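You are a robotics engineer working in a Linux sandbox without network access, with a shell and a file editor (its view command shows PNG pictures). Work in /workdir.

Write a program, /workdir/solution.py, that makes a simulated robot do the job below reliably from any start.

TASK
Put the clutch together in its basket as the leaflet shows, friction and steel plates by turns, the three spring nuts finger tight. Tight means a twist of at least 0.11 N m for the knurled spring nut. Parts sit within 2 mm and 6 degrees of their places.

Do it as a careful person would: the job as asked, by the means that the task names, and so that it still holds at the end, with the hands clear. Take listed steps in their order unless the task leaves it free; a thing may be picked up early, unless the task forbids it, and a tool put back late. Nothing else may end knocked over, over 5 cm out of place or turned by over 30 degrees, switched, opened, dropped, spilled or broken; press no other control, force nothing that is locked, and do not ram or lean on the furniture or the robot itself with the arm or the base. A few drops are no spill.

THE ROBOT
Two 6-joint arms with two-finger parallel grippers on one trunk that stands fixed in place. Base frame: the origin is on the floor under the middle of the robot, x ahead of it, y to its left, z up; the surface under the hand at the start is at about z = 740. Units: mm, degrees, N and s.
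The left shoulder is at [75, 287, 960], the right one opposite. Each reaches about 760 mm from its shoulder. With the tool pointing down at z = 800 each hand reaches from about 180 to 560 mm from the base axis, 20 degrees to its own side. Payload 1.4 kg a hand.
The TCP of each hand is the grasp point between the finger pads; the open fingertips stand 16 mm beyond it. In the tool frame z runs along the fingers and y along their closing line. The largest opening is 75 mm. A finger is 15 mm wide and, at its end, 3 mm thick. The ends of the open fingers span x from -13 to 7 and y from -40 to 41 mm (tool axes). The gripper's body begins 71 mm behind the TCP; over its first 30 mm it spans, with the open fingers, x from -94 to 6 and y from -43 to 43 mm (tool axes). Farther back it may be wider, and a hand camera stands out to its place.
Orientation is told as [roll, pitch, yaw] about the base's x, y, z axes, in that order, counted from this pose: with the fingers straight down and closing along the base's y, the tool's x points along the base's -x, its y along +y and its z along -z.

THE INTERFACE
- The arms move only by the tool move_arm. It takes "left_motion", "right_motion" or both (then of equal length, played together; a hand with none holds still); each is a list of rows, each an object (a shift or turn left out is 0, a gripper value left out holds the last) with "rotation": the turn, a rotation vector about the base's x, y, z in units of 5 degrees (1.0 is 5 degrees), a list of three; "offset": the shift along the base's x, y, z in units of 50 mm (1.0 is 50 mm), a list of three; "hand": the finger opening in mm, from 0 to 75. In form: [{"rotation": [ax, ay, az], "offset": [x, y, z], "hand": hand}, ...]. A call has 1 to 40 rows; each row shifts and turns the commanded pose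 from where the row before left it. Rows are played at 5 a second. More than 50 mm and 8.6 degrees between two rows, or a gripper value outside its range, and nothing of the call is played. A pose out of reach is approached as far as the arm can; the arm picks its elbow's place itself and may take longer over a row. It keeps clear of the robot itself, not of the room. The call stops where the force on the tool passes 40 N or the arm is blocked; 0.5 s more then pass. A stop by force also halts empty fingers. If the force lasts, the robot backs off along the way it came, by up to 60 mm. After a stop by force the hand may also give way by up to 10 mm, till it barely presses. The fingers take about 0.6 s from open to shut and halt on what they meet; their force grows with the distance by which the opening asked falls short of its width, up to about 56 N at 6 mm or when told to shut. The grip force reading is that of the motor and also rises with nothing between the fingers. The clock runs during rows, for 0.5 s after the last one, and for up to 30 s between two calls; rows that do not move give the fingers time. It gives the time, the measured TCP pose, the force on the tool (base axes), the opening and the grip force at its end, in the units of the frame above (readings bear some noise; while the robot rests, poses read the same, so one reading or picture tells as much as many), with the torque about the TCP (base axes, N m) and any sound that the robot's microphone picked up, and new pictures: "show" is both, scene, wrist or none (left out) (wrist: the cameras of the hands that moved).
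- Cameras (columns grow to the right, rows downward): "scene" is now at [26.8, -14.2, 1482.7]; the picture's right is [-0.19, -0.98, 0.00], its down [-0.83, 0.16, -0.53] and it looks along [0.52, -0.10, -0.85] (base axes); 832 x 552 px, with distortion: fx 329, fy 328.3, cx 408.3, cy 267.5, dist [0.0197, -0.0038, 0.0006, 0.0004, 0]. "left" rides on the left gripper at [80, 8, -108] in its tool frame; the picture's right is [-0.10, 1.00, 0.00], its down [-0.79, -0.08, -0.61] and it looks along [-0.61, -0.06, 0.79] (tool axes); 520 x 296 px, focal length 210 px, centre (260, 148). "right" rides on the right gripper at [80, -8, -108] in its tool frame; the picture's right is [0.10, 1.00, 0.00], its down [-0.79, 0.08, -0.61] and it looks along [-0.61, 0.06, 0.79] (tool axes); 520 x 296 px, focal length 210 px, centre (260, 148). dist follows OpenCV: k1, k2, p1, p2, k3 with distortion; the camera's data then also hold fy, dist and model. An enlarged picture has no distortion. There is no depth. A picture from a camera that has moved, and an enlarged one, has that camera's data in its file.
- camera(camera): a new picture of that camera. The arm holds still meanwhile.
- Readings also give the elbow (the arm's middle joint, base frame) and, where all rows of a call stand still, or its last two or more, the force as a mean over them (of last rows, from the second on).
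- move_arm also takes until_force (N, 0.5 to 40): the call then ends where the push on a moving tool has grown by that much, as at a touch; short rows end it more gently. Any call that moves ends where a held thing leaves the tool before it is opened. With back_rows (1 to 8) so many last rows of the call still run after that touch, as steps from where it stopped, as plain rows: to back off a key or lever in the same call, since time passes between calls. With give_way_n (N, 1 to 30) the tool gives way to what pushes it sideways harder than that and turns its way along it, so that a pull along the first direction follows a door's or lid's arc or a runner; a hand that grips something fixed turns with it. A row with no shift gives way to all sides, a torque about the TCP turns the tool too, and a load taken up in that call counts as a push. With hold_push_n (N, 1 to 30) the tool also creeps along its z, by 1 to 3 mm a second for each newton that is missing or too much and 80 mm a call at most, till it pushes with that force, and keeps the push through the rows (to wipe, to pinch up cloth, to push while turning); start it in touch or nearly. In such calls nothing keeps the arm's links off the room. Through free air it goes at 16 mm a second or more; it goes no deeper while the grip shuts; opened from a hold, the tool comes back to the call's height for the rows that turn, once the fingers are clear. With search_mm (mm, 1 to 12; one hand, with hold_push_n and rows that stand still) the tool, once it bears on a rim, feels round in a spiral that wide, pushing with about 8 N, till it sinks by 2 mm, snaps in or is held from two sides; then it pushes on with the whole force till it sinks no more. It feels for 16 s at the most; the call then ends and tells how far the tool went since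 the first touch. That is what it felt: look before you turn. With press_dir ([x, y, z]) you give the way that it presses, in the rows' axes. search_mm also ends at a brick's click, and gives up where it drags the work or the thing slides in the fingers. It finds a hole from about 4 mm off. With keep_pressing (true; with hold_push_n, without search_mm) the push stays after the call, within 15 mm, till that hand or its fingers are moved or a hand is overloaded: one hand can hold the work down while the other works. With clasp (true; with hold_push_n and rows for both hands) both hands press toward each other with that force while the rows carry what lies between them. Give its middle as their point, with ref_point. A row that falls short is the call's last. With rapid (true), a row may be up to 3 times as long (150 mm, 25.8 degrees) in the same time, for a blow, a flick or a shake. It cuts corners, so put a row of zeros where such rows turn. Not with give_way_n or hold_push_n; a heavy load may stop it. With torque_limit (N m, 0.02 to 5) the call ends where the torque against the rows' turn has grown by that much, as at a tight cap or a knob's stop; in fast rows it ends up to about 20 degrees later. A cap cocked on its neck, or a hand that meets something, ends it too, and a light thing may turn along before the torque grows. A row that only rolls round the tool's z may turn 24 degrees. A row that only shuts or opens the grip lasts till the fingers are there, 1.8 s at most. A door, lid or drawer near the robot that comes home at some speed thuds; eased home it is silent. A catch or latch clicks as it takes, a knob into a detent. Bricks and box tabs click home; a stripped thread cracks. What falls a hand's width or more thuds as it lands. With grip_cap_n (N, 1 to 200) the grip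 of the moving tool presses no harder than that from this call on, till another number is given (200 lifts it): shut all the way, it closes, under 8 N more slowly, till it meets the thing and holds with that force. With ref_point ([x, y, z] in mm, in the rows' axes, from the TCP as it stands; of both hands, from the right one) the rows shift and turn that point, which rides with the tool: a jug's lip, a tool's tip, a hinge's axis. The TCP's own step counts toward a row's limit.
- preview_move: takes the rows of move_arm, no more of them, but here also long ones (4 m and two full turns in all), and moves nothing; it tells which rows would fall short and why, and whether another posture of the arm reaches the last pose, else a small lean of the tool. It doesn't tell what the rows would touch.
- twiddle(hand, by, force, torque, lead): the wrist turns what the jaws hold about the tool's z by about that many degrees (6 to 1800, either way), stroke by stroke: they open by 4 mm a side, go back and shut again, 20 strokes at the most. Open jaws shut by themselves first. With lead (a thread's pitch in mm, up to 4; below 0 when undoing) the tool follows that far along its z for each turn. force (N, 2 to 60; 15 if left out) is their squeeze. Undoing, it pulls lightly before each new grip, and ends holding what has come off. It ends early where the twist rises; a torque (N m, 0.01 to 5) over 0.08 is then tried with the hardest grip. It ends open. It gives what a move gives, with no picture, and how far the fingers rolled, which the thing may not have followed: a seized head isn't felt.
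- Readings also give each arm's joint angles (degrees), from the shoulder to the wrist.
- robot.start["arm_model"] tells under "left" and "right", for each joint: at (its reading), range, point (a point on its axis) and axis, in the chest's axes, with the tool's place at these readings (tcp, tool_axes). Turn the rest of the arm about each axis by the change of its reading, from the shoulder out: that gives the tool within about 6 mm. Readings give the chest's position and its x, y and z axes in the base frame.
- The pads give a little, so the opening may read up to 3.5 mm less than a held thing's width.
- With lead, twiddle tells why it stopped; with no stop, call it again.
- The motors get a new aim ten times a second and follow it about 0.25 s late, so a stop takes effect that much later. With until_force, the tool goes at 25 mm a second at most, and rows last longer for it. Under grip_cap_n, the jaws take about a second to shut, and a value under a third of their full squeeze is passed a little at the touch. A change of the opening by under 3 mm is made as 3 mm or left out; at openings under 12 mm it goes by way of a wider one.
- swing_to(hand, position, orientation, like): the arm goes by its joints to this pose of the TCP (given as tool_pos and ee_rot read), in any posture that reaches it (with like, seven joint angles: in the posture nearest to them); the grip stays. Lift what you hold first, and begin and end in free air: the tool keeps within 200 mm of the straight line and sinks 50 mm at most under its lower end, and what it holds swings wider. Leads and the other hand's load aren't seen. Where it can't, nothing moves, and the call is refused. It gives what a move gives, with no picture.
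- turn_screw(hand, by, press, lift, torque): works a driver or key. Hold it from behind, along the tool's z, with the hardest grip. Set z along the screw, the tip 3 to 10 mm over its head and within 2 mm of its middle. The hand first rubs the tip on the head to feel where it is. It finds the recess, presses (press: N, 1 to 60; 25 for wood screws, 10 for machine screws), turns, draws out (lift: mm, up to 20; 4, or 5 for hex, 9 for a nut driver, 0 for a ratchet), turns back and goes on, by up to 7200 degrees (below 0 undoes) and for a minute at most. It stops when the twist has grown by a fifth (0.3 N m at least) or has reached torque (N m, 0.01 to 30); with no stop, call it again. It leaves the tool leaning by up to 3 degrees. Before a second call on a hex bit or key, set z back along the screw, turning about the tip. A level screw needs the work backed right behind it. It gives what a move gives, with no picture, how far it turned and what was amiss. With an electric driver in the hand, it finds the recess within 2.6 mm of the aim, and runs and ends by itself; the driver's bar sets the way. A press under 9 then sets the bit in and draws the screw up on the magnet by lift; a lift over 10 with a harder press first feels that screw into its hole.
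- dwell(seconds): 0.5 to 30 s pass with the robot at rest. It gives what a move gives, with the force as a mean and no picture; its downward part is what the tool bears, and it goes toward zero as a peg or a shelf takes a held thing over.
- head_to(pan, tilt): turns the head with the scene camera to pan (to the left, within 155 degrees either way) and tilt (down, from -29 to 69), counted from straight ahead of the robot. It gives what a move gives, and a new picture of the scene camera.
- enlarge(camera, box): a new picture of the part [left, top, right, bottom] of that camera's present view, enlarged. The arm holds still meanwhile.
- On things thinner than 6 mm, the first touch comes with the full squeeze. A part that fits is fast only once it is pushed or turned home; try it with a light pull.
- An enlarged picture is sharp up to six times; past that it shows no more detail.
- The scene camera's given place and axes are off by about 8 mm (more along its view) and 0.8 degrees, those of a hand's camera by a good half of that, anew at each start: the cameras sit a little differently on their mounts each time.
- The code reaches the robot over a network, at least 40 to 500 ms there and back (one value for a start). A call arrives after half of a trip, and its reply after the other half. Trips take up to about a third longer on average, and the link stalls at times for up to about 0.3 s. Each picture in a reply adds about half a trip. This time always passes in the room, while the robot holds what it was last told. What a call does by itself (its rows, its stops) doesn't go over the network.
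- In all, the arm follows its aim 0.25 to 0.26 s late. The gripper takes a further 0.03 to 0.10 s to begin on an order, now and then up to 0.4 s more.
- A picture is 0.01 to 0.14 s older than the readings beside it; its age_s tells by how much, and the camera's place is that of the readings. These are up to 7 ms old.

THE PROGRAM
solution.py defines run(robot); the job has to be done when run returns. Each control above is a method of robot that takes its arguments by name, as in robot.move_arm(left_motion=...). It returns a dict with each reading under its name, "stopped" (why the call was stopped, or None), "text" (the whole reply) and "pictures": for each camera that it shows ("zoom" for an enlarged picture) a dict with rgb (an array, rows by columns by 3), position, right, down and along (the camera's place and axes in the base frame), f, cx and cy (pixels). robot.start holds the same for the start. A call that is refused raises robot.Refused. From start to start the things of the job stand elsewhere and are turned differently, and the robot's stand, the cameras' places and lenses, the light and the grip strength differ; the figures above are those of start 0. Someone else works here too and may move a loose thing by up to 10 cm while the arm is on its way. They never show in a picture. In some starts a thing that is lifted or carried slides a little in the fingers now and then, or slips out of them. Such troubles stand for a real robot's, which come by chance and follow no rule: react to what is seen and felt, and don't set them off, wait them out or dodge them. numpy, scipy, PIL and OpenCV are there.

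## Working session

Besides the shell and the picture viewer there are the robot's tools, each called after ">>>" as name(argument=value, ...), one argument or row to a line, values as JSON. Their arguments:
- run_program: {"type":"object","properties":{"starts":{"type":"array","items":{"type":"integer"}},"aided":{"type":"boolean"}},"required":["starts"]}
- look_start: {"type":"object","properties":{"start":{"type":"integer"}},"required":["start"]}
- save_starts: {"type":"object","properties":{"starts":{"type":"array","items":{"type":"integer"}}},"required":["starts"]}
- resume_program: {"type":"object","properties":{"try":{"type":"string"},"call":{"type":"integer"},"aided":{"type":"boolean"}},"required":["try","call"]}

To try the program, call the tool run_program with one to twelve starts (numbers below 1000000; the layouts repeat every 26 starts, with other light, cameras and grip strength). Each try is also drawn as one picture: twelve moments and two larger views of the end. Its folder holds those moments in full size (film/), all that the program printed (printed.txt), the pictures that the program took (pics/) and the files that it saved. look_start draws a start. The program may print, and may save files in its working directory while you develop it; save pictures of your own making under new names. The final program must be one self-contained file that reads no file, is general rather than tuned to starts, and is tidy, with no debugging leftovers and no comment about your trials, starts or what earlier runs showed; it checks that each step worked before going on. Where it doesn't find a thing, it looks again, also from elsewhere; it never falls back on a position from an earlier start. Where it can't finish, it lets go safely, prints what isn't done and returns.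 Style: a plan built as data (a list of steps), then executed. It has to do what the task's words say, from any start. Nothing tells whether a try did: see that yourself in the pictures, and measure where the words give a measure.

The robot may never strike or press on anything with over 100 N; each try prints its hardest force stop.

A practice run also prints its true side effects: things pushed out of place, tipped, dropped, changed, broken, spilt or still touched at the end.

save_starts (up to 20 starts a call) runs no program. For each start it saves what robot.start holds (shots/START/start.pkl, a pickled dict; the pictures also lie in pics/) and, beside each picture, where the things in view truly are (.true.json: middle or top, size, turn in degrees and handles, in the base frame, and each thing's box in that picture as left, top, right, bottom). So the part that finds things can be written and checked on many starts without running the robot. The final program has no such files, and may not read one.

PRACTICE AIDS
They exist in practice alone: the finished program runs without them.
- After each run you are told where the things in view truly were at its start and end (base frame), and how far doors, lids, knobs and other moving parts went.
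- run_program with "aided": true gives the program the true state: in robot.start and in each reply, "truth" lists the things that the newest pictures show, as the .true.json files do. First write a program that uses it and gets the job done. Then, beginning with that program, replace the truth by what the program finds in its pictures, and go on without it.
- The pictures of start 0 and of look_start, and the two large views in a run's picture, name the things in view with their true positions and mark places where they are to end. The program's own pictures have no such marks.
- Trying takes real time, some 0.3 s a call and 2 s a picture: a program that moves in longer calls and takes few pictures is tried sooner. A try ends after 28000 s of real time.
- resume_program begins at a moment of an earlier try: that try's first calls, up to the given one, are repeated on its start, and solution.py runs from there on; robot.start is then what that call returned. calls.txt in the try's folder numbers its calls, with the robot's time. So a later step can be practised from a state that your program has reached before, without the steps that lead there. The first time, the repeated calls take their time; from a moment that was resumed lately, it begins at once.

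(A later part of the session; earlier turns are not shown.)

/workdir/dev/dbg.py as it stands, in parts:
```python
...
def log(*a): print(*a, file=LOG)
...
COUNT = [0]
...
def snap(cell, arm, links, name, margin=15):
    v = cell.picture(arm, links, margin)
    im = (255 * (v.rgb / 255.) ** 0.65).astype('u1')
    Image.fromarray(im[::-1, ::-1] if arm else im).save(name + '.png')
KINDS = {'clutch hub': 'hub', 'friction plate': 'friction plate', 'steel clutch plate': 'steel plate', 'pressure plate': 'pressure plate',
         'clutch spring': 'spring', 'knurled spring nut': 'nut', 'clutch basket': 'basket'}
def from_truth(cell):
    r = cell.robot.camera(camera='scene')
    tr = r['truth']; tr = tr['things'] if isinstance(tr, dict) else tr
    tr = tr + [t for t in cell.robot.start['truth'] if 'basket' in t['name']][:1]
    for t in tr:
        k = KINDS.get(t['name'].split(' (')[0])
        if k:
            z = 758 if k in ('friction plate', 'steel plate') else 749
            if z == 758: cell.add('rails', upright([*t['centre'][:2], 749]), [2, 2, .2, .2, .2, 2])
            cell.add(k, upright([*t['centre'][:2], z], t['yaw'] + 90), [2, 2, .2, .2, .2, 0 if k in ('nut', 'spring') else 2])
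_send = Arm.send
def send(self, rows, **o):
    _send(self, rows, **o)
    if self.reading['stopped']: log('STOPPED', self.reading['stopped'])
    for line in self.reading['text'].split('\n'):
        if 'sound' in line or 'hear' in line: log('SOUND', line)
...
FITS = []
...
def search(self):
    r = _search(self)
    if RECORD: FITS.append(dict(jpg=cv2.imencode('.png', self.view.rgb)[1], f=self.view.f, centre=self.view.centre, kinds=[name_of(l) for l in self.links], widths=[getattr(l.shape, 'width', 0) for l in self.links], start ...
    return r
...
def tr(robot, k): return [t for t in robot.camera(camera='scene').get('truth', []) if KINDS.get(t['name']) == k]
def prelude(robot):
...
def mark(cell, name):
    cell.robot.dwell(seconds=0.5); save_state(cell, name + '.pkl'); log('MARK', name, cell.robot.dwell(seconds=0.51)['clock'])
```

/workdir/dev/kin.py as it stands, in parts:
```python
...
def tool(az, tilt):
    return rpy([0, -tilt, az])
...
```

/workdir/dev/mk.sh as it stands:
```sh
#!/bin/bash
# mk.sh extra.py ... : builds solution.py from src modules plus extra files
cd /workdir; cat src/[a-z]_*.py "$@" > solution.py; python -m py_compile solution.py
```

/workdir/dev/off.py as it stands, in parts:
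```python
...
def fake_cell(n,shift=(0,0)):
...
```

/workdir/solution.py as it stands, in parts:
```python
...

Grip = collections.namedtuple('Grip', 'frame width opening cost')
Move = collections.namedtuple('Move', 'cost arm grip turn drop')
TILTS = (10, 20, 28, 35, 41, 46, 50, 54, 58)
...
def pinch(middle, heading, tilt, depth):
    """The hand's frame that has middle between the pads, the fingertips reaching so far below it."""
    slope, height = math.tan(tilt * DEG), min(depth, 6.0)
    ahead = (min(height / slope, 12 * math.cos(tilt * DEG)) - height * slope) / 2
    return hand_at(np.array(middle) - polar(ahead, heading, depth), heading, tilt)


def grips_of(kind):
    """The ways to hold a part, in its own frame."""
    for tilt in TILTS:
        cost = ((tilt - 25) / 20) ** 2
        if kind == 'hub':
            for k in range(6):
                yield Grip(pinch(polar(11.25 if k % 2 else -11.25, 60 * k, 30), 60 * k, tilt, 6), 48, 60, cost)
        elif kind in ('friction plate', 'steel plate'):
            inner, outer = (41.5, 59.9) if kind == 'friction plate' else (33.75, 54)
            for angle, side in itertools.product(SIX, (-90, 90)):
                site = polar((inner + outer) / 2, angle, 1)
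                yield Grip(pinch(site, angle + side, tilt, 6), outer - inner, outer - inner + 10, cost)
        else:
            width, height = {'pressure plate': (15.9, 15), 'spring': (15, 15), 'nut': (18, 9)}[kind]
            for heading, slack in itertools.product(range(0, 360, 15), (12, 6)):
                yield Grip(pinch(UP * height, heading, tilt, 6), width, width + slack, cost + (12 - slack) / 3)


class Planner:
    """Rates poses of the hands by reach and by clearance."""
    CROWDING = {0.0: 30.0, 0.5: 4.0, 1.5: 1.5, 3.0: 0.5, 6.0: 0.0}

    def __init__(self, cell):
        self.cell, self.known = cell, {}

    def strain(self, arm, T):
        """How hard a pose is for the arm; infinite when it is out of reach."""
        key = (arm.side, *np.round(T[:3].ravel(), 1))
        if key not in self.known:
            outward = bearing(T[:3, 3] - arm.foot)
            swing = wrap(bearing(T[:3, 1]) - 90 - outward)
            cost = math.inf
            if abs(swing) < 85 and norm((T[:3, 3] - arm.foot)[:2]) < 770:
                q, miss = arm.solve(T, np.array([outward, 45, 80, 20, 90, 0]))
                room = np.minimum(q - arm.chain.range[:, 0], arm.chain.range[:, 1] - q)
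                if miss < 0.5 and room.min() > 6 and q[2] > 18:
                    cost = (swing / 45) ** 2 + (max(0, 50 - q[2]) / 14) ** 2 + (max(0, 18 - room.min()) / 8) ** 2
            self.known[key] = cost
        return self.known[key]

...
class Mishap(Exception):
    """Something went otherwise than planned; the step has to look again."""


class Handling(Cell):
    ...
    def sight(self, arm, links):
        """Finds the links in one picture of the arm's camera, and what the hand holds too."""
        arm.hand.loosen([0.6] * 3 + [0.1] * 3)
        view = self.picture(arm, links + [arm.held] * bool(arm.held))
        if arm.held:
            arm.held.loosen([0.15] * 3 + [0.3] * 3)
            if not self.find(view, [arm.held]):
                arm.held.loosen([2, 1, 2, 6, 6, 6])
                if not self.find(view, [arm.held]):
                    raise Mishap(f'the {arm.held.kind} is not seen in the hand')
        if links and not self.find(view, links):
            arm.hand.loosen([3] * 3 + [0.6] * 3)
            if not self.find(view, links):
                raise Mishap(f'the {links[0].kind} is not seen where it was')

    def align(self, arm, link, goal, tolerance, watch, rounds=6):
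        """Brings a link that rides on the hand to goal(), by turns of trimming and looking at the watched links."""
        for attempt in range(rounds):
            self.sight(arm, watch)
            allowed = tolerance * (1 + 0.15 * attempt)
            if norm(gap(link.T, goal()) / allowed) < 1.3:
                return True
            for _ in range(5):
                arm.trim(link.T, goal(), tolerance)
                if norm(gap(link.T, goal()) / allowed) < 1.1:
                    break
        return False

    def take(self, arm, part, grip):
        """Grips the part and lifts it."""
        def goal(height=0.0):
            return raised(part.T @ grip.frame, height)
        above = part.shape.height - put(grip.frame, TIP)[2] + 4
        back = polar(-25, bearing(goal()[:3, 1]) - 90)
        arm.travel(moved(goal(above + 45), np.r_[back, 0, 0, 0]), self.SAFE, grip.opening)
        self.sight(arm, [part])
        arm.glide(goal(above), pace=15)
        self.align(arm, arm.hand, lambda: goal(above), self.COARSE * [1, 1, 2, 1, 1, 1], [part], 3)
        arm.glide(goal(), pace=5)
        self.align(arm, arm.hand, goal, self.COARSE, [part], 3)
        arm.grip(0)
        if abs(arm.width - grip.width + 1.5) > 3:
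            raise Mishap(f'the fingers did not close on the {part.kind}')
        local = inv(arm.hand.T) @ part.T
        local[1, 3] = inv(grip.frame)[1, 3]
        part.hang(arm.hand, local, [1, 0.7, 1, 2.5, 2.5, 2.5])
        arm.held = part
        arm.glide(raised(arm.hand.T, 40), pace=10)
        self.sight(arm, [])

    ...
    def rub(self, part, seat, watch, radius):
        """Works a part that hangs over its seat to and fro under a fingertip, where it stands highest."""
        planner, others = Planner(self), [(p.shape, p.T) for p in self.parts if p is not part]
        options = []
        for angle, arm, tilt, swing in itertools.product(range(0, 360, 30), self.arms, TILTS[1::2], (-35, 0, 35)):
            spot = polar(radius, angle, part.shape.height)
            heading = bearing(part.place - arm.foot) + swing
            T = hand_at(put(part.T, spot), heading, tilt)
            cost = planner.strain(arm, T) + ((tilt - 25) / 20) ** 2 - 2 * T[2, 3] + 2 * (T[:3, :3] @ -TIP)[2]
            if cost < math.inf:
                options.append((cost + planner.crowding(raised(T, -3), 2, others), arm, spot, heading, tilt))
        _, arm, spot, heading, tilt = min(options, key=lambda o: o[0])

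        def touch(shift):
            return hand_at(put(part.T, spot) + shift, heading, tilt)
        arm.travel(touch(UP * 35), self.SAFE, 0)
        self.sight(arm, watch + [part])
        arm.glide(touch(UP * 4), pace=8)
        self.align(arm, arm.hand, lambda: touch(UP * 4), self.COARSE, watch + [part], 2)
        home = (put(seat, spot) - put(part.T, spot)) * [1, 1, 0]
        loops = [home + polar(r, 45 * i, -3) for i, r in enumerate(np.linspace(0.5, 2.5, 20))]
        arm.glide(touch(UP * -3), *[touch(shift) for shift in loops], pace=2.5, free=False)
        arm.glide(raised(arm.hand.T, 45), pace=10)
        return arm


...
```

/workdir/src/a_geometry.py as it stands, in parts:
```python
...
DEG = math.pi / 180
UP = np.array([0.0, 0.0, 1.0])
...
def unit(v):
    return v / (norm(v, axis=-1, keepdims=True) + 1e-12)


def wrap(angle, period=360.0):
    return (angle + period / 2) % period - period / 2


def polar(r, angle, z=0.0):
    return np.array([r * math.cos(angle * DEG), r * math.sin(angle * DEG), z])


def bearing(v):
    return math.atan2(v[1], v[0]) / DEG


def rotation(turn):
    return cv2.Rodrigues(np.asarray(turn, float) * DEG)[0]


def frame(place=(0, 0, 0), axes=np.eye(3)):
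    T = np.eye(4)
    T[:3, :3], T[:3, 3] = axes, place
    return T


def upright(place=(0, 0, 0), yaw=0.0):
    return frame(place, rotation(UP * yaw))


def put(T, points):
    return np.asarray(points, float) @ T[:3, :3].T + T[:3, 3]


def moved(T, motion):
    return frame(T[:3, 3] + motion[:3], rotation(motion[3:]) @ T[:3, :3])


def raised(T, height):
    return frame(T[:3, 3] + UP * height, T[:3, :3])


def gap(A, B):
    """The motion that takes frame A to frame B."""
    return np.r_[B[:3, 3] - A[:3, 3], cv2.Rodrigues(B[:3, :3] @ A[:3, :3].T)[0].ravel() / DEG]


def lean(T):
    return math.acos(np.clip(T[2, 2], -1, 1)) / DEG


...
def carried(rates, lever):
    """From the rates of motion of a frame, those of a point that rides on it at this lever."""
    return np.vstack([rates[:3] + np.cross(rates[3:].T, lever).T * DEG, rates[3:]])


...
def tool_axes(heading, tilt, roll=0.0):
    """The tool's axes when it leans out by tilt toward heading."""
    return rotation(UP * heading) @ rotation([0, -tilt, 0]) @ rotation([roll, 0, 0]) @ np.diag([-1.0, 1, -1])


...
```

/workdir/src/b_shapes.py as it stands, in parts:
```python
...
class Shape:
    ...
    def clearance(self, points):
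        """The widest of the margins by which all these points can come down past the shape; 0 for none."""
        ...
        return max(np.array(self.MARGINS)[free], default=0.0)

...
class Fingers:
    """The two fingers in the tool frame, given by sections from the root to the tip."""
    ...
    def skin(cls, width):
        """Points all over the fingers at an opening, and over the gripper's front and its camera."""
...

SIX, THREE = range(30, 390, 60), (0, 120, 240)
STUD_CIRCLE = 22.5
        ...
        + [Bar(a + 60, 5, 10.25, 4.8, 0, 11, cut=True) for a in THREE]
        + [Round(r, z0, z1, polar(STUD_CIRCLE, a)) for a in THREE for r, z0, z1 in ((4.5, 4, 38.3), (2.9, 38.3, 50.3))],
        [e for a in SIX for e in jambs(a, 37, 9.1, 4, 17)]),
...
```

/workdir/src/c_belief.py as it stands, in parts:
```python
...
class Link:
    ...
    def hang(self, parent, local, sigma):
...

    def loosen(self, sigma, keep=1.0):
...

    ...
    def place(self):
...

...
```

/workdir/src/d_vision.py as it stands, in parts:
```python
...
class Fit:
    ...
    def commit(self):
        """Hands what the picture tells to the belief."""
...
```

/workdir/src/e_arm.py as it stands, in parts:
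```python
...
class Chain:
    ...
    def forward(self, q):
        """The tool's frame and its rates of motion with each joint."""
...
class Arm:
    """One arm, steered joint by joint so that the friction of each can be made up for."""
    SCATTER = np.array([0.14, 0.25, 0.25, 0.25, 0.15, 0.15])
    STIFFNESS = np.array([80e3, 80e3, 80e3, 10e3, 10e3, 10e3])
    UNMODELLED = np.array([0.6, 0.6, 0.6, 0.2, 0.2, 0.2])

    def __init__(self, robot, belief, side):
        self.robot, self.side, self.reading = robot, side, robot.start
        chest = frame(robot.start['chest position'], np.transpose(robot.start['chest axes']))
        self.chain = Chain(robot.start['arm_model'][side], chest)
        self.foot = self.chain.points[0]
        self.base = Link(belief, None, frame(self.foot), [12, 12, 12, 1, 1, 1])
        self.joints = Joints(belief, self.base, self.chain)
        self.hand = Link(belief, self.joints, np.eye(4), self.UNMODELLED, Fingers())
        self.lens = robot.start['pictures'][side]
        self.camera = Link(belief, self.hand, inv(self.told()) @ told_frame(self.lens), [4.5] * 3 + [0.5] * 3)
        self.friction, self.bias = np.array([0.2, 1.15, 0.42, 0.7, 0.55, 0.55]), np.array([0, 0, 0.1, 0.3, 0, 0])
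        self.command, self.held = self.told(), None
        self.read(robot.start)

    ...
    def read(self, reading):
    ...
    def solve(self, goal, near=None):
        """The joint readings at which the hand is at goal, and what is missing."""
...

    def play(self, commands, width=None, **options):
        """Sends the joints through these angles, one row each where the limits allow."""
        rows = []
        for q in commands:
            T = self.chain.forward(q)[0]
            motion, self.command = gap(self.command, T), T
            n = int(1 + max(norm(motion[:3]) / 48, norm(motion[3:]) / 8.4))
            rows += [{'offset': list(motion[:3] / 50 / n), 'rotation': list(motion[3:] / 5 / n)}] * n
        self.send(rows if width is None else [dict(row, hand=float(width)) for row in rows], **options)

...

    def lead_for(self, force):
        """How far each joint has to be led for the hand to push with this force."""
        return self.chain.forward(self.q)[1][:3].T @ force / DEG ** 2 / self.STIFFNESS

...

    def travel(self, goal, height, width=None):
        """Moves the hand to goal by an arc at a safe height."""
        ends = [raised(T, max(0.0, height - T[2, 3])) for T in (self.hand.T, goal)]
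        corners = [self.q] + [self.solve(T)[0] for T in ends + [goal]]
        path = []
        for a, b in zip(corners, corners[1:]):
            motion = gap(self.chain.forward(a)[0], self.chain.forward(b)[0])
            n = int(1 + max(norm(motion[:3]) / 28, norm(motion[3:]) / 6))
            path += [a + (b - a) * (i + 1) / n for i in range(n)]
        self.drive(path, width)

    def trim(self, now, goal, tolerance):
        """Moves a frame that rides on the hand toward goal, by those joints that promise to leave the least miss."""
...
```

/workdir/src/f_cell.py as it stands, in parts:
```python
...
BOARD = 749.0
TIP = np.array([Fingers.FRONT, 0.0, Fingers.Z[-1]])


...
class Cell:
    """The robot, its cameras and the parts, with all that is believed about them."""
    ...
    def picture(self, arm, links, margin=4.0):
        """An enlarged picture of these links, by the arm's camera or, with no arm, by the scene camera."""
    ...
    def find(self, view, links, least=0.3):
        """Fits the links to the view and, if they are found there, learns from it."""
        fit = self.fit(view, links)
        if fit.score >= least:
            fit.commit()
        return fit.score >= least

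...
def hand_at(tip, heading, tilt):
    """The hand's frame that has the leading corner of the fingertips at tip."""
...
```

```bash
cd /workdir; free -m; python - <<'E'
p='src/e_arm.py'; s=open(p).read()
a=s.index("    def play(self"); b=s.index("    def send(self")
s=s[:a]+'''    def track(self, goals):
        """The joint readings for a row of poses of the hand."""
        path = [self.q]
        for goal in goals:
            path.append(self.solve(goal, path[-1])[0])
        return path[1:]

    def play(self, commands, widths, **options):
        """Sends the joints through these angles, one row each where the limits allow."""
        rows = []
        for q, width in zip(commands, widths):
            T = self.chain.forward(q)[0]
            motion, self.command = gap(self.command, T), T
            n = int(1 + max(norm(motion[:3]) / 48, norm(motion[3:]) / 8.4))
            row = {'offset': list(motion[:3] / 50 / n), 'rotation': list(motion[3:] / 5 / n)}
            rows += [row if width is None else dict(row, hand=float(width))] * n
        self.send(rows, **options)

'''+s[b:]
a=s.index("    def lead_for(self"); b=s.index("    def travel(self")
s=s[:a]+'''    def lead_for(self, q, push):
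        """How far each joint has to be led to bear what the hand holds, and to push with that or with the fingertips."""
        T, J = self.chain.forward(q)
        point, weight = (self.held.local[:3, 3], KINDS[self.held.kind].weight) if self.held else (TIP, 0.0)
        return carried(J, T[:3, :3] @ point)[:3].T @ (push + UP * weight) / DEG ** 2 / self.STIFFNESS

    def drive(self, path, width=None, pushes=None):
        """Takes the joints along a path, leading each by its friction. With no pushes that lead is learnt anew."""
        commands, before, way = [], self.q, np.zeros(6)
        moving = np.abs(np.array(path) - self.q).max(0) > 0.03
        for q, push in zip(path, np.broadcast_to(0.0 if pushes is None else pushes, (len(path), 3))):
            way = np.where(np.abs(q - before) > 0.005, np.sign(q - before), way) * moving
            commands.append(q + self.bias + self.friction * way + self.lead_for(q, push))
            before = q
        self.play(commands, np.broadcast_to(width, len(path)))
        if pushes is None and not self.reading['stopped']:
            short = np.clip(path[-1] - self.q, -0.8, 0.8) * np.abs(way)
            self.bias = np.clip(self.bias + 0.3 * short, -1.0, 1.0)
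            self.friction = np.clip(self.friction + 0.1 * short * way, 0.6 * self.FRICTION, 1.6 * self.FRICTION)

    def glide(self, *goals, pace=25.0, width=None, pushes=None):
        """Moves the hand along straight lines through the goals, by pace mm a row."""
        poses = []
        for here, goal in zip((self.hand.T,) + goals, goals):
            motion = gap(here, goal)
            n = int(1 + max(norm(motion[:3]), 4 * norm(motion[3:])) / pace)
            poses += [moved(here, motion * (i + 1) / n) for i in range(n)]
        self.drive(self.track(poses), width, pushes)

    def feel(self, goal, pivot, press, reach, twist, rows=30):
        """Takes the hand down to goal and works it to and fro there, about a pivot on the hand, under a light push."""
        here, t = self.hand.T, np.arange(1.0, rows + 1)
        ahead = polar(1, bearing(here[:3, 3] - self.foot))
        swell = np.clip(np.minimum(t - 3, rows - t) / 4, 0, 1)
        waves = [swell * np.sin(2 * math.pi * t / period) for period in (7, 11, 5)]
        shifts = reach * (np.outer(waves[0], ahead) + 0.7 * np.outer(waves[1], np.cross(UP, ahead)))
        poses = []
        for share, shift, turn in zip(np.clip(t / 6, 0, 1), shifts, twist * waves[2]):
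            T = moved(here, share * gap(here, goal))
            poses.append(upright(put(T, pivot) + shift, turn) @ frame(-put(T, pivot)) @ T)
        drag = self.DRAG * swell[:, None] * unit(np.gradient(shifts, axis=0))
        self.drive(self.track(poses), pushes=press * np.clip((t[:, None] - 3) / 4, 0, 1) * (drag - UP))

    def relax(self):
        self.drive([self.q], pushes=0.0)

'''+s[b:]
s=s.replace("self.friction, self.bias = np.array([0.2, 1.15, 0.42, 0.7, 0.55, 0.55]), np.array([0, 0, 0.1, 0.3, 0, 0])","self.friction, self.bias = self.FRICTION, np.array([0, 0, 0.1, 0.3, 0, 0])")
s=s.replace("    UNMODELLED =","    FRICTION, DRAG = np.array([0.2, 1.15, 0.42, 0.7, 0.55, 0.55]), 0.3\n    UNMODELLED =",1)
open(p,'w').write(s)

p='src/f_cell.py'; s=open(p).read()
s=s.replace("TIP = np.array([Fingers.FRONT, 0.0, Fingers.Z[-1]])\n","")
s=s.replace('''        """Fits the links to the view and, if they are found there, learns from it."""
        fit = self.fit(view, links)
        if fit.score >= least:
            fit.commit()
        return fit.score >= least''','''        """Fits the links to the view, learns from those that are found there, and tells whether the first one is."""
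        fit = self.fit(view, links)
        fit.seen = {i: seen for i, seen in fit.seen.items() if fit.scores[links[i]] >= least}
        if 0 in fit.seen:
            fit.commit()
        return 0 in fit.seen''')
open(p,'w').write(s)

p='src/b_shapes.py'; s=open(p).read()
s=s.replace("SIX, THREE =","TIP = np.array([Fingers.FRONT, 0.0, Fingers.Z[-1]])\nSIX, THREE =")
s=s.replace("(2.9, 38.3, 50.3)","(2.9, 38.3, 50.3)")
s+='''
# Weight in N; the turn after which a part looks the same; the stations on its way in, as the height of its underside
# in the basket and how far its free side dips; the push, the reach and the twist with which it is worked in.
Kind = collections.namedtuple('Kind', 'weight period stations press reach twist')
KINDS = {
    'hub': Kind(1.7, 120, ((62, 0), (49, 0), (36, 0)), 1.5, 1.5, 2.0),
    'friction plate': Kind(0.3, 60, ((63.5, 2.5), (56, 2.5), (54.5, 0)), 1.2, 1.8, 1.3),
    'steel plate': Kind(0.7, 60, ((64, 3), (54.7, 6)), 1.2, 1.8, 1.5),
    'pressure plate': Kind(1.0, 120, ((90, 0), (76, 0), (70, 0)), 1.2, 1.5, 2.0),
    'spring': Kind(0.05, 15, ((90, 0), (76, 0), (69, 0)), 1.0, 1.5, 0.0),
    'nut': Kind(0.2, 15, ((90, 0), (84.3, 0)), 1.2, 2.2, 0.0),
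}
'''
open(p,'w').write(s)
E
cat > src/g_plan.py <<'E'


# ------------------------------------------------------------------------------------------------------ grip planning

Grip = collections.namedtuple('Grip', 'frame width opening cost')
Move = collections.namedtuple('Move', 'cost arm grip turn')
TILTS = (10, 20, 28, 35, 41, 46, 50, 54, 58)


def pinch(middle, heading, tilt, depth):
    """The hand's frame that has middle between the pads, the fingertips reaching so far below it."""
    slope, height = math.tan(tilt * DEG), min(depth, 6.0)
    ahead = (min(height / slope, 12 * math.cos(tilt * DEG)) - height * slope) / 2
    return hand_at(np.array(middle) - polar(ahead, heading, depth), heading, tilt)


def grips_of(kind):
    """The ways to hold a part, in its own frame."""
    for tilt in TILTS:
        cost = ((tilt - 25) / 20) ** 2
        if kind == 'hub':
            for k in range(6):
                yield Grip(pinch(polar(11.25 if k % 2 else -11.25, 60 * k, 30), 60 * k, tilt, 6), 48, 60, cost)
        elif kind in ('friction plate', 'steel plate'):
            inner, outer = (41.5, 59.9) if kind == 'friction plate' else (33.75, 54)
            for angle, side in itertools.product(SIX, (-90, 90)):
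                site = polar((inner + outer) / 2, angle, 1)
                yield Grip(pinch(site, angle + side, tilt, 5), outer - inner, outer - inner + 10, cost)
        else:
            width, height = {'pressure plate': (15.9, 15), 'spring': (15, 15), 'nut': (18, 9)}[kind]
            for heading, slack in itertools.product(range(0, 360, 15), (12, 6)):
                yield Grip(pinch(UP * height, heading, tilt, 6), width, width + slack, cost + (12 - slack) / 3)


def stationed(rise, dip, grip):
    """A part's frame so far over its place, its side opposite the grip dipping."""
    return frame(UP * rise, rotation(-dip * unit(np.cross(UP, put(grip.frame, TIP)))))


class Planner:
    """Rates poses of the hands by reach and by clearance."""
    CROWDING = {0.0: 30.0, 0.5: 4.0, 1.5: 1.5, 3.0: 0.5, 6.0: 0.0}

    def __init__(self, cell, part):
        self.cell, self.part, self.known = cell, part, {}
        self.others = [(p.shape, p.T) for p in cell.parts if p is not part]

    def strain(self, arm, T):
        """How hard a pose is for the arm; infinite when it is out of reach."""
        key = (arm.side, *np.round(T[:3].ravel(), 1))
        if key not in self.known:
            outward = bearing(T[:3, 3] - arm.foot)
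            swing = wrap(bearing(T[:3, 1]) - 90 - outward)
            cost = math.inf
            if abs(swing) < 85 and norm((T[:3, 3] - arm.foot)[:2]) < 770:
                q, miss = arm.solve(T, np.array([outward, 45, 80, 20, 90, 0]))
                room = np.minimum(q - arm.chain.range[:, 0], arm.chain.range[:, 1] - q)
                if miss < 0.5 and room.min() > 6 and q[2] > 18:
                    cost = (swing / 45) ** 2 + (max(0, 50 - q[2]) / 14) ** 2 + (max(0, 18 - room.min()) / 8) ** 2
            self.known[key] = cost
        return self.known[key]

    def crowding(self, T, width, more=()):
        """How near the hand comes to the board, to the other parts and to more things, given as (shape, frame)."""
        points = put(T, Fingers.skin(round(width)))
        if points[:, 2].min() < self.cell.board.place[2] + 0.5:
            return math.inf
        near = [(shape, F) for shape, F in self.others + list(more) if norm((F[:3, 3] - T[:3, 3])[:2]) < shape.size + 170]
        return sum(self.CROWDING[shape.clearance(put(inv(F), points))] for shape, F in near)

    def cost(self, arm, T, width, more=()):
        strain = self.strain(arm, T)
        return strain if strain == math.inf else strain + self.crowding(T, width, more)

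    def moves(self, goal, rise, dip):
        """The ways to bring the part to a station over goal, best first."""
        found, leaving, start = [], {}, self.part.T
        for arm, grip in itertools.product(self.cell.arms, grips_of(self.part.kind)):
            cost = grip.cost + self.cost(arm, start @ grip.frame, grip.opening, [(self.part.shape, start)])
            for turn in range(0, 360, KINDS[self.part.kind].period) if cost < math.inf else ():
                T = goal @ upright(yaw=turn) @ stationed(rise + 1.5, dip, grip) @ grip.frame
                key = (arm.side, *np.round(T[:3].ravel(), 1))
                if key not in leaving:
                    leaving[key] = self.cost(arm, T, grip.width + 3)
                found.append(Move(cost + leaving[key], arm, grip, turn))
        return sorted((m for m in found if m.cost < math.inf), key=lambda m: m.cost)
E
cat > src/h_handle.py <<'E'


# ---------------------------------------------------------------------------------------------------------- handling

class Mishap(Exception):
    """Something went otherwise than planned; the step has to look again."""


class Handling(Cell):
    """Looking, taking and setting in."""
    SAFE = BOARD + 160
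    FINE, COARSE = np.array([0.8, 0.8, 1.5, 1.0, 1.0, 0.8]), np.array([1.2, 1.2, 0.9, 1.5, 1.5, 1.5])

    def use(self, arm):
        for other in self.arms:
            if other is not arm:
                self.park(other)

    def sight(self, arm, links):
        """Finds the links in one picture of the arm's camera, and what the hand holds too."""
        arm.hand.loosen([0.6] * 3 + [0.1] * 3)
        view = self.picture(arm, links + [arm.held] * bool(arm.held))
        if arm.held:
            if arm.width < 8:
                raise Mishap(f'the {arm.held.kind} has slipped out of the fingers')
            arm.held.loosen([0.15] * 3 + [0.3] * 3)
            if not self.find(view, [arm.held]):
                arm.held.loosen([2, 1, 2, 6, 6, 6])
                if not self.find(view, [arm.held]):
                    raise Mishap(f'the {arm.held.kind} is not seen in the hand')
        if links and not self.find(view, links):
            arm.hand.loosen([3] * 3 + [0.6] * 3)
            if not self.find(view, links):
                raise Mishap(f'the {links[0].kind} is not seen where it was')

    def align(self, arm, link, goal, tolerance, watch, rounds):
        """Brings a link that rides on the hand to goal(), by turns of trimming and looking at the watched links."""
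        for attempt in range(rounds):
            self.sight(arm, watch)
            allowed = tolerance * (1 + 0.15 * attempt)
            if norm(gap(link.T, goal()) / allowed) < 1.4:
                return
            for _ in range(4):
                arm.trim(link.T, goal(), tolerance)
                if norm(gap(link.T, goal()) / allowed) < 1.2:
                    break

    def approach(self, arm, part, grip):
        """Brings the open fingers round the part from above."""
        def goal(height=0.0):
            return raised(part.T @ grip.frame, height)
        above = part.shape.height - put(grip.frame, TIP)[2] + 4
        back = polar(-25, bearing(goal()[:3, 1]) - 90)
        self.use(arm)
        arm.travel(moved(goal(above + 45), np.r_[back, 0, 0, 0]), self.SAFE, grip.opening)
        self.sight(arm, [part])
        arm.glide(goal(above), pace=15)
        self.align(arm, arm.hand, lambda: goal(above), self.COARSE * [1, 1, 2, 1, 1, 1], [part], 3)
        arm.glide(goal(), pace=5)
        self.align(arm, arm.hand, goal, self.COARSE, [part], 3)

    def take(self, arm, part, grip):
        """Grips the part and lifts it."""
        self.approach(arm, part, grip)
        arm.grip(0)
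        if abs(arm.width - grip.width + 1.5) > 3:
            raise Mishap(f'the fingers did not close on the {part.kind}')
        local = inv(arm.hand.T) @ part.T
        local[1, 3] = inv(grip.frame)[1, 3]
        part.hang(arm.hand, local, [1, 0.7, 1, 2.5, 2.5, 2.5])
        arm.held = part
        arm.glide(raised(arm.hand.T, 40), pace=10)
        self.sight(arm, [])

    def shaken(self, arm, links):
        """Allows for what a touch may have shifted."""
        arm.hand.loosen([1.5] * 3 + [0.3] * 3)
        for link in links:
            if link.kind != 'basket':
                link.loosen([0.3, 0.3, 0.1, 0.2, 0.2, 1.5])

    def work_in(self, arm, stations, watch):
        """Works the held part down through its stations, each a function that gives its frame there."""
        part, kind = arm.held, KINDS[arm.held.kind]
        self.align(arm, part, stations[0], self.FINE, watch, 4)
        for station in stations[1:]:
            drift = np.zeros(6)
            for _ in range(4):
                if gap(station(), part.T)[2] < 0.9:
                    break
                arm.feel(moved(station(), -drift) @ inv(part.local), part.local[:3, 3], kind.press, kind.reach, kind.twist)
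                self.shaken(arm, watch)
                self.sight(arm, watch)
                drift += 0.5 * gap(station(), part.T) * [1, 1, 0, 0, 0, 1]
            if gap(station(), part.T)[2] >= 0.9:
                return False
        return True

    def set_in(self, arm, stations, watch):
        """Brings the held part over its place and works it in; if it catches, it is lifted and lined up anew."""
        part = arm.held
        arm.travel(raised(stations[0](), 25) @ inv(part.local), self.SAFE)
        self.sight(arm, watch)
        for _ in range(3):
            arm.glide(stations[0]() @ inv(part.local), pace=6)
            if self.work_in(arm, stations, watch):
                return True
            arm.relax()
        return False

    def let_go(self, arm, parent, opening):
        part, arm.held = arm.held, None
        arm.relax()
        arm.grip(opening)
        part.hang(parent, inv(parent.T) @ part.T, [1, 1, 1, 2, 2, 2])

    def inspect(self, arm, part, parent, seat, watch):
        """Looks how a part lies that was let go over its seat, and gives the motion from the seat to there."""
        left_at = part.local
        part.hang(parent, seat, [0.1] * 6)
        self.shaken(arm, watch)
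        self.sight(arm, watch)
        view, trials = self.picture(arm, [part], 20), []
        for rise in np.arange(0, left_at[2, 3] - seat[2, 3] + 8, 4.0):
            part.hang(parent, raised(seat, rise), [0.8, 0.8, 2, 0.5 + rise / 4, 0.5 + rise / 4, 1.5])
            trials.append((self.fit(view, [part]).score, rise))
        rise = max(trials)[1]
        part.hang(parent, raised(seat, rise), [0.8, 0.8, 2, 0.5 + rise / 4, 0.5 + rise / 4, 1.5])
        if not self.find(view, [part]):
            raise Mishap(f'the {part.kind} is not seen in its place')
        return gap(seat, part.local)

    def rub(self, part, seat, watch, radius):
        """Works a part that hangs over its seat to and fro under a fingertip, where it stands highest."""
        planner, options = Planner(self, part), []
        for angle, arm, tilt, swing in itertools.product(range(0, 360, 30), self.arms, TILTS[1::2], (-35, 0, 35)):
            spot = polar(radius, angle, part.shape.height)
            tip, heading = put(part.T, spot), bearing(part.place - arm.foot) + swing
            cost = planner.cost(arm, hand_at(tip - UP * 2, heading, tilt), 2) + ((tilt - 25) / 20) ** 2 - 2 * tip[2]
            options.append((cost, arm, spot, heading, tilt))
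        _, arm, spot, heading, tilt = min(options, key=lambda o: o[0])

        def touch(shift):
            return hand_at(put(part.T, spot) + shift, heading, tilt)
        self.use(arm)
        arm.travel(touch(UP * 35), self.SAFE, 0)
        self.sight(arm, watch + [part])
        arm.glide(touch(UP * 3), pace=8)
        self.align(arm, arm.hand, lambda: touch(UP * 3), self.COARSE, watch + [part], 2)
        arm.feel(touch((put(seat, spot) - put(part.T, spot)) * [1, 1, 0] - UP), TIP, 1.5, 2.2, 0.0, 36)
        arm.relax()
        arm.glide(raised(arm.hand.T, 45), pace=10)
        return arm
E
cat > src/i_nuts.py <<'E'


# -------------------------------------------------------------------------------------------------------------- nuts

class Nuts(Handling):
    """Running the nuts down and tightening them. The hands lean, so they turn about the stud and not about the tool."""
    SWEEP, ROLL, OPEN = 30.0, 7.0, 25.0

    def stance(self, nut, seat):
        """The arm, heading and tilt with which the nut can be turned best."""
        planner, options = Planner(self, nut), []
        for arm, tilt, swing in itertools.product(self.arms, TILTS, range(-40, 41, 10)):
            heading = bearing(nut.place - arm.foot) + swing
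            poses = [pinch(seat[:3, 3] + polar(shift, heading, 8), heading + turn, tilt, 6) for turn, shift in
                     ((-self.SWEEP, 0), (self.SWEEP, 0), (0, -self.ROLL), (0, self.ROLL))]
            options.append((sum(planner.cost(arm, T, self.OPEN) for T in poses) / 2 + ((tilt - 35) / 20) ** 2, arm, heading, tilt))
        return min(options, key=lambda o: o[0])

    def stroke(self, arm, around, squeeze, press):
        """Swings the open fingers back round the nut, grips it, turns it clockwise and lets go."""
        now = wrap(bearing(arm.hand.T[:3, 1]) - bearing(around(0)[:3, 1]))
        arm.drive(arm.track(around(turn) for turn in np.linspace(now, self.SWEEP, int(2 + (self.SWEEP - now) / 7.5))))
        arm.grip(0, squeeze)
        width = arm.width
        arm.drive(arm.track(around(turn) for turn in np.linspace(self.SWEEP, -self.SWEEP, 10)), pushes=-UP * press)
        arm.relax()
        arm.grip(self.OPEN)
        return width

    def roll(self, arm, around, press):
        """Spins the nut between the open fingers: the left pad rolls it going out, the right pad coming back."""
        middle = around(0)
        left = middle[:3, 1]
        ahead = np.cross(left, UP)
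        cycle = [(x * side, side) for side in (1, -1) for x in np.linspace(-self.ROLL, self.ROLL, 5)]
        rows = [(-self.ROLL, 0)] + 3 * cycle + [(-self.ROLL, 0), (0, 0)]
        poses = [moved(middle, np.r_[ahead * x - left * side * (self.OPEN - 18) / 2, 0, 0, 0]) for x, side in rows]
        arm.drive(arm.track(poses), pushes=[-left * side * press for _, side in rows])
E
cat > dev/x7.py <<'E'
_feel = Arm.feel
def feel(self, goal, pivot, *a):
    log('  feel', gap(self.hand.T, goal), a); _feel(self, goal, pivot, *a)
Arm.feel = feel
_sight = Handling.sight
REF = [None]
def sight(self, arm, links):
    _sight(self, arm, links)
    if arm.held and REF[0]: log('  at', gap(REF[0](), arm.held.T), 'bias', arm.bias, 'fr', arm.friction, 't', arm.reading['clock'])
Handling.sight = sight
def park(self, arm):
    side = np.sign(arm.foot[1]); T = frame([260, side * 470, BOARD + 240], tool_axes(side * 35, 0))
    if norm(arm.hand.place - T[:3, 3]) > 60: arm.travel(T, BOARD + 190)
Cell.park = park
def run(robot):
    try: work(robot)
    finally: pickle.dump(FITS[::3], open('fits.pkl', 'wb'))
def work(robot):
    global Handling
    Handling = Nuts
    cell, basket = prelude(robot)
    shots = []
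    for box in [(200, 130, 616, 406), (200, 160, 440, 319), (380, 160, 620, 319), (200, 250, 440, 409), (380, 250, 620, 409)]:
        r = robot.enlarge(camera='scene', box=list(box)); shots.append((r['pictures']['zoom'], r['truth']))
    r = robot.camera(camera='scene'); shots.append((r['pictures']['scene'], r['truth']))
    pickle.dump(shots, open('survey.pkl', 'wb'))
    hub = [p for p in cell.parts if p.kind == 'hub'][0]
    seq = [('hub', basket, [0, 0, 36])]
    for k, z in (('friction plate', 40), ('steel plate', 43.3), ('friction plate', 45.3), ('steel plate', 48.6), ('friction plate', 50.6)):
        seq.append((k, basket if k[0] == 'f' else hub, [0, 0, z - 36 * (k[0] == 's')]))
    seq += [('pressure plate', hub, [0, 0, 18.3])] + [('spring', hub, polar(22.5, a, 22.4)) for a in THREE] + [('nut', hub, polar(22.5, a, 38.3)) for a in THREE[:1]]
    done = []
    def true(k): return [(t['centre'], t['yaw'], t['tilt']) for t in tr(robot, k)]
    def refresh(part):
        for a in cell.arms:
            a.held = None; a.grip(40); cell.park(a)
        others = [p.place for p in cell.parts if p is not part and p.kind == part.kind]
        t = max(tr(robot, part.kind), key=lambda t: min([norm(o + UP * 3 - t['centre']) for o in others] + [999])); log('TRUE', t)
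        snap(cell, None, [basket], 'mishap%d' % COUNT[0], 300)
        part.hang(cell.board, upright([*t['centre'][:2], t['foot_top_z'][0] - 749], t['yaw'] + 90), [2, 2, 1, 1, 1, 2])
        return t['tilt'] < 4
    for k, parent, pos in seq:
        mark(cell, 'step%d' % len(done))
        kind = KINDS_[k]; watch = [basket] + done[:1]
        for attempt in range(4):
            base = (inv(basket.T) @ parent.T @ frame(pos))[2, 3]
            found = [(p, m) for p in cell.parts if p.kind == k and p not in done for m in Planner(cell, p).moves(parent.T @ frame(pos), kind.stations[-1][0] - base, kind.stations[-1][1])[:1]]
            if not found: log('NO MOVE'); return
            part, m = min(found, key=lambda x: x[1].cost)
            arm = m.arm; seat = upright(pos, m.turn)
            log('=====', k, arm.side, '%.1f' % m.cost, 'tilt %.0f' % (180 - lean(m.grip.frame)), arm.reading['clock'])
            stations = [lambda z=z, dip=dip: parent.T @ seat @ stationed(z - base, dip, m.grip) for z, dip in kind.stations]
            try:
                REF[0] = None
                cell.take(arm, part, m.grip)
                log('in hand', gap(inv(m.grip.frame), part.local), arm.width, 'bias', arm.bias)
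                REF[0] = stations[-1]
                ok = cell.set_in(arm, stations, watch)
                log('SET', k, ok, gap(stations[-1](), part.T), 'in hand', gap(inv(m.grip.frame), part.local))
                if not ok and k != 'steel plate': return
                if k == 'nut':
                    T = arm.hand.T; p = part.place
                    arm.drive(arm.track([upright(p, -a) @ frame(-p) @ T for a in np.linspace(0, 25, 6)]), pushes=-UP * 2)
                cell.let_go(arm, parent, m.grip.width + 4)
                arm.glide(raised(arm.hand.T, 45), pace=8)
                for i in range(4):
                    e = cell.inspect(arm, part, parent, seat, watch)
                    log('RESULT', k, i, e, [t for t in true(k) if t[0][2] > 780])
                    if e[2] < 1.8 or k == 'nut': break
                    if i == 3 or k in ('hub', 'spring'): log('FAILED'); return
                    arm = cell.rub(part, parent.T @ seat, watch, 46)
                done.append(part)
                break
            except Mishap as e:
                log('MISHAP', e, arm.width, arm.hand.place)
                if not refresh(part): return
        else: return
    mark(cell, 'nutset')
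    nut = done[-1]
    cost, arm, heading, tilt = cell.stance(nut, hub.T @ seat); log('stance', cost, arm.side, heading, tilt)
    around = lambda turn: pinch(nut.place + UP * 8, heading + turn, tilt, 6)
    cell.approach(arm, nut, Grip(inv(nut.T) @ around(0), 18, cell.OPEN, 0))
    def look(tag):
        cell.shaken(arm, [hub]); nut.loosen([.2, .2, 1, .2, .2, 0]); cell.sight(arm, [nut, basket, hub])
        t = [t for t in robot.camera(camera=arm.side)['truth'] if 'nut' in t['name'] and t['centre'][2] > 790 or 'hub' in t['name']]
        log('LOOK', tag, gap(seat, nut.local)[:3], [(a['centre'], a['yaw'], a['tilt']) for a in t], arm.reading[arm.side + '_moment'], 't', arm.reading['clock'])
        return nut.local[2, 3]
    for i in range(3): z = look('stroke %s' % cell.stroke(arm, around, 15, 1.5))
    arm.drive(arm.track([around(t) for t in np.linspace(-30, 0, 5)])); look('mid')
    for i in range(9): cell.roll(arm, around, 2.0 if i < 6 else 3.5); z = look('roll')
    mark(cell, 'rolled')
    for i in range(3): z = look('stroke %s' % cell.stroke(arm, around, 15, 0.5))
    arm.glide(raised(arm.hand.T, 45), pace=8)
E
sed -i 's/KINDS = {.clutch hub/NAMES = {'"'"'clutch hub/; s/KINDS\.get(/NAMES.get(/g' dev/dbg.py dev/off.py; sed -i 's/KINDS_\[/KINDS[/' dev/x7.py
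sed -i '1i import os\nos.environ["OMP_NUM_THREADS"] = os.environ["OPENBLAS_NUM_THREADS"] = "1"' /dev/null 2>/dev/null
dev/mk.sh dev/dbg.py dev/x7.py; grep -n NAMES dev/dbg.py dev/off.py | cut -c1-120; cat > dev/feas.py <<'E'
exec(open('/workdir/dev/off.py').read())
for n in map(int,sys.argv[1:]):
    cell=fake_cell(n); basket=[p for p in cell.parts if p.kind=='basket'][0]
    seq=[('hub',[0,0,36])]+[(k,[0,0,z]) for k,z in (('friction plate', 40), ('steel plate', 43.3), ('friction plate', 45.3), ('steel plate', 48.6), ('friction plate', 50.6),('pressure plate',54.3))]+[('spring',polar(22.5,a,58.4)) for a in THREE]+[('nut',polar(22.5,a,74.3)) for a in THREE]
    done=[];out=[];t=time.time()
    for k,pos in seq:
        z,dip=KINDS[k].stations[-1]
        found=[(p,m) for p in cell.parts if p.kind==k and p not in done for m in Planner(cell,p).moves(basket.T@frame(pos),z-pos[2],dip)[:1]]
        if not found: out.append(k[:2]+':none'); continue
        p,m=min(found,key=lambda x:x[1].cost); done.append(p); p.hang(basket,upright(pos,m.turn),[1]*6)
        out.append('%s:%s%.0f/%.1f'%(k[:2],m.arm.side[0],180-lean(m.grip.frame),m.cost))
        if k=='nut':
            c,a,h,ti=Nuts.stance(type('X',(),dict(SWEEP=30,ROLL=7,OPEN=25,arms=cell.arms,parts=cell.parts,board=cell.board))(),p,p.T); out.append('[%s%d h%.0f %.1f]'%(a.side[0],ti,h,c))
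    print(n,*out,'%.0fs'%(time.time()-t))
E
python dev/feas.py 0 1 3 & python dev/feas.py 4 9 11; wait
```

```text
               total        used        free      shared  buff/cache   available
Mem:            3984         215        3865          13          52        3769
Swap:              0           0           0
dev/dbg.py:31:NAMES = {'clutch hub': 'hub', 'friction plate': 'friction plate', 'steel clutch plate': 'steel plate', 'pr
dev/dbg.py:38:        k = NAMES.get(t['name'].split(' (')[0])
dev/dbg.py:79:def tr(robot, k): return [t for t in robot.camera(camera='scene').get('truth', []) if NAMES.get(t['name'])
dev/off.py:8:NAMES = {'clutch hub': 'hub', 'friction plate': 'friction plate', 'steel clutch plate': 'steel plate', 'pre
dev/off.py:20:        k=NAMES.get(t['name'])
0 hu:l41/1.9 fr:l41/4.4 st:r35/5.7 fr:l41/4.5 st:r35/5.8 fr:l41/9.5 pr:r35/1.8 sp:r35/1.3 sp:l35/1.3 sp:r28/1.1 nu:r35/0.8 [r35 h25 2.0] nu:r28/0.5 [l41 h-44 1.9] nu:r20/0.4 [r35 h45 1.9] 27s
1 hu:l41/1.8 fr:l41/4.5 st:r41/6.1 fr:l41/4.5 st:r41/6.7 fr:l41/9.4 pr:r46/2.9 sp:l46/2.1 sp:l35/1.4 sp:r35/1.4 nu:l46/1.2 [l50 h-27 2.6] nu:l35/0.9 [l41 h-27 2.0] nu:r35/1.0 [r41 h27 2.0] 26s
3 hu:l41/1.3 fr:l41/4.4 st:r35/5.8 fr:l41/4.6 st:r35/5.8 fr:l41/9.7 pr:r28/1.2 sp:r28/1.1 sp:r20/1.1 sp:r28/1.1 nu:r20/0.2 [r35 h3 1.9] nu:r28/0.5 [l35 h-51 1.6] nu:r28/0.6 [r35 h22 2.0] 24s
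4 hu:r41/2.1 fr:l41/4.4 st:r35/5.9 fr:l41/4.5 st:r35/5.9 fr:l41/9.6 pr:r35/2.0 sp:r28/1.0 sp:r20/1.1 sp:r28/1.0 nu:r28/0.5 [r41 h11 1.6] nu:r20/0.5 [l46 h-48 2.2] nu:r28/0.5 [r35 h20 2.0] 27s
9 hu:l58/4.2 fr:r46/5.4 st:r35/6.0 fr:r46/5.4 st:r35/6.0 fr:l46/10.8 pr:r35/1.3 sp:r35/1.3 sp:r35/1.5 sp:r28/1.0 nu:r35/0.9 [r41 h9 1.9] nu:r35/0.8 [l54 h-35 2.9] nu:r28/0.6 [r35 h28 2.1] 24s
11 hu:l50/2.9 fr:l41/4.6 st:r46/6.5 fr:l41/4.6 st:r50/7.1 fr:l46/9.3 pr:l41/2.1 sp:l41/1.7 sp:l35/1.3 sp:r41/1.7 nu:l41/1.0 [l46 h-23 2.3] nu:l35/0.8 [l35 h-23 2.0] nu:l35/0.8 [r46 h31 2.3] 27s
```

```bash
cd /workdir; sed -i 's/if RECORD: FITS.append/if RECORD and COUNT[0] % 3 == 0: FITS.append/' dev/dbg.py; sed -i 's/FITS\[::3\]/FITS/' dev/x7.py; dev/mk.sh dev/dbg.py dev/x7.py
```

```text
(no output)
```

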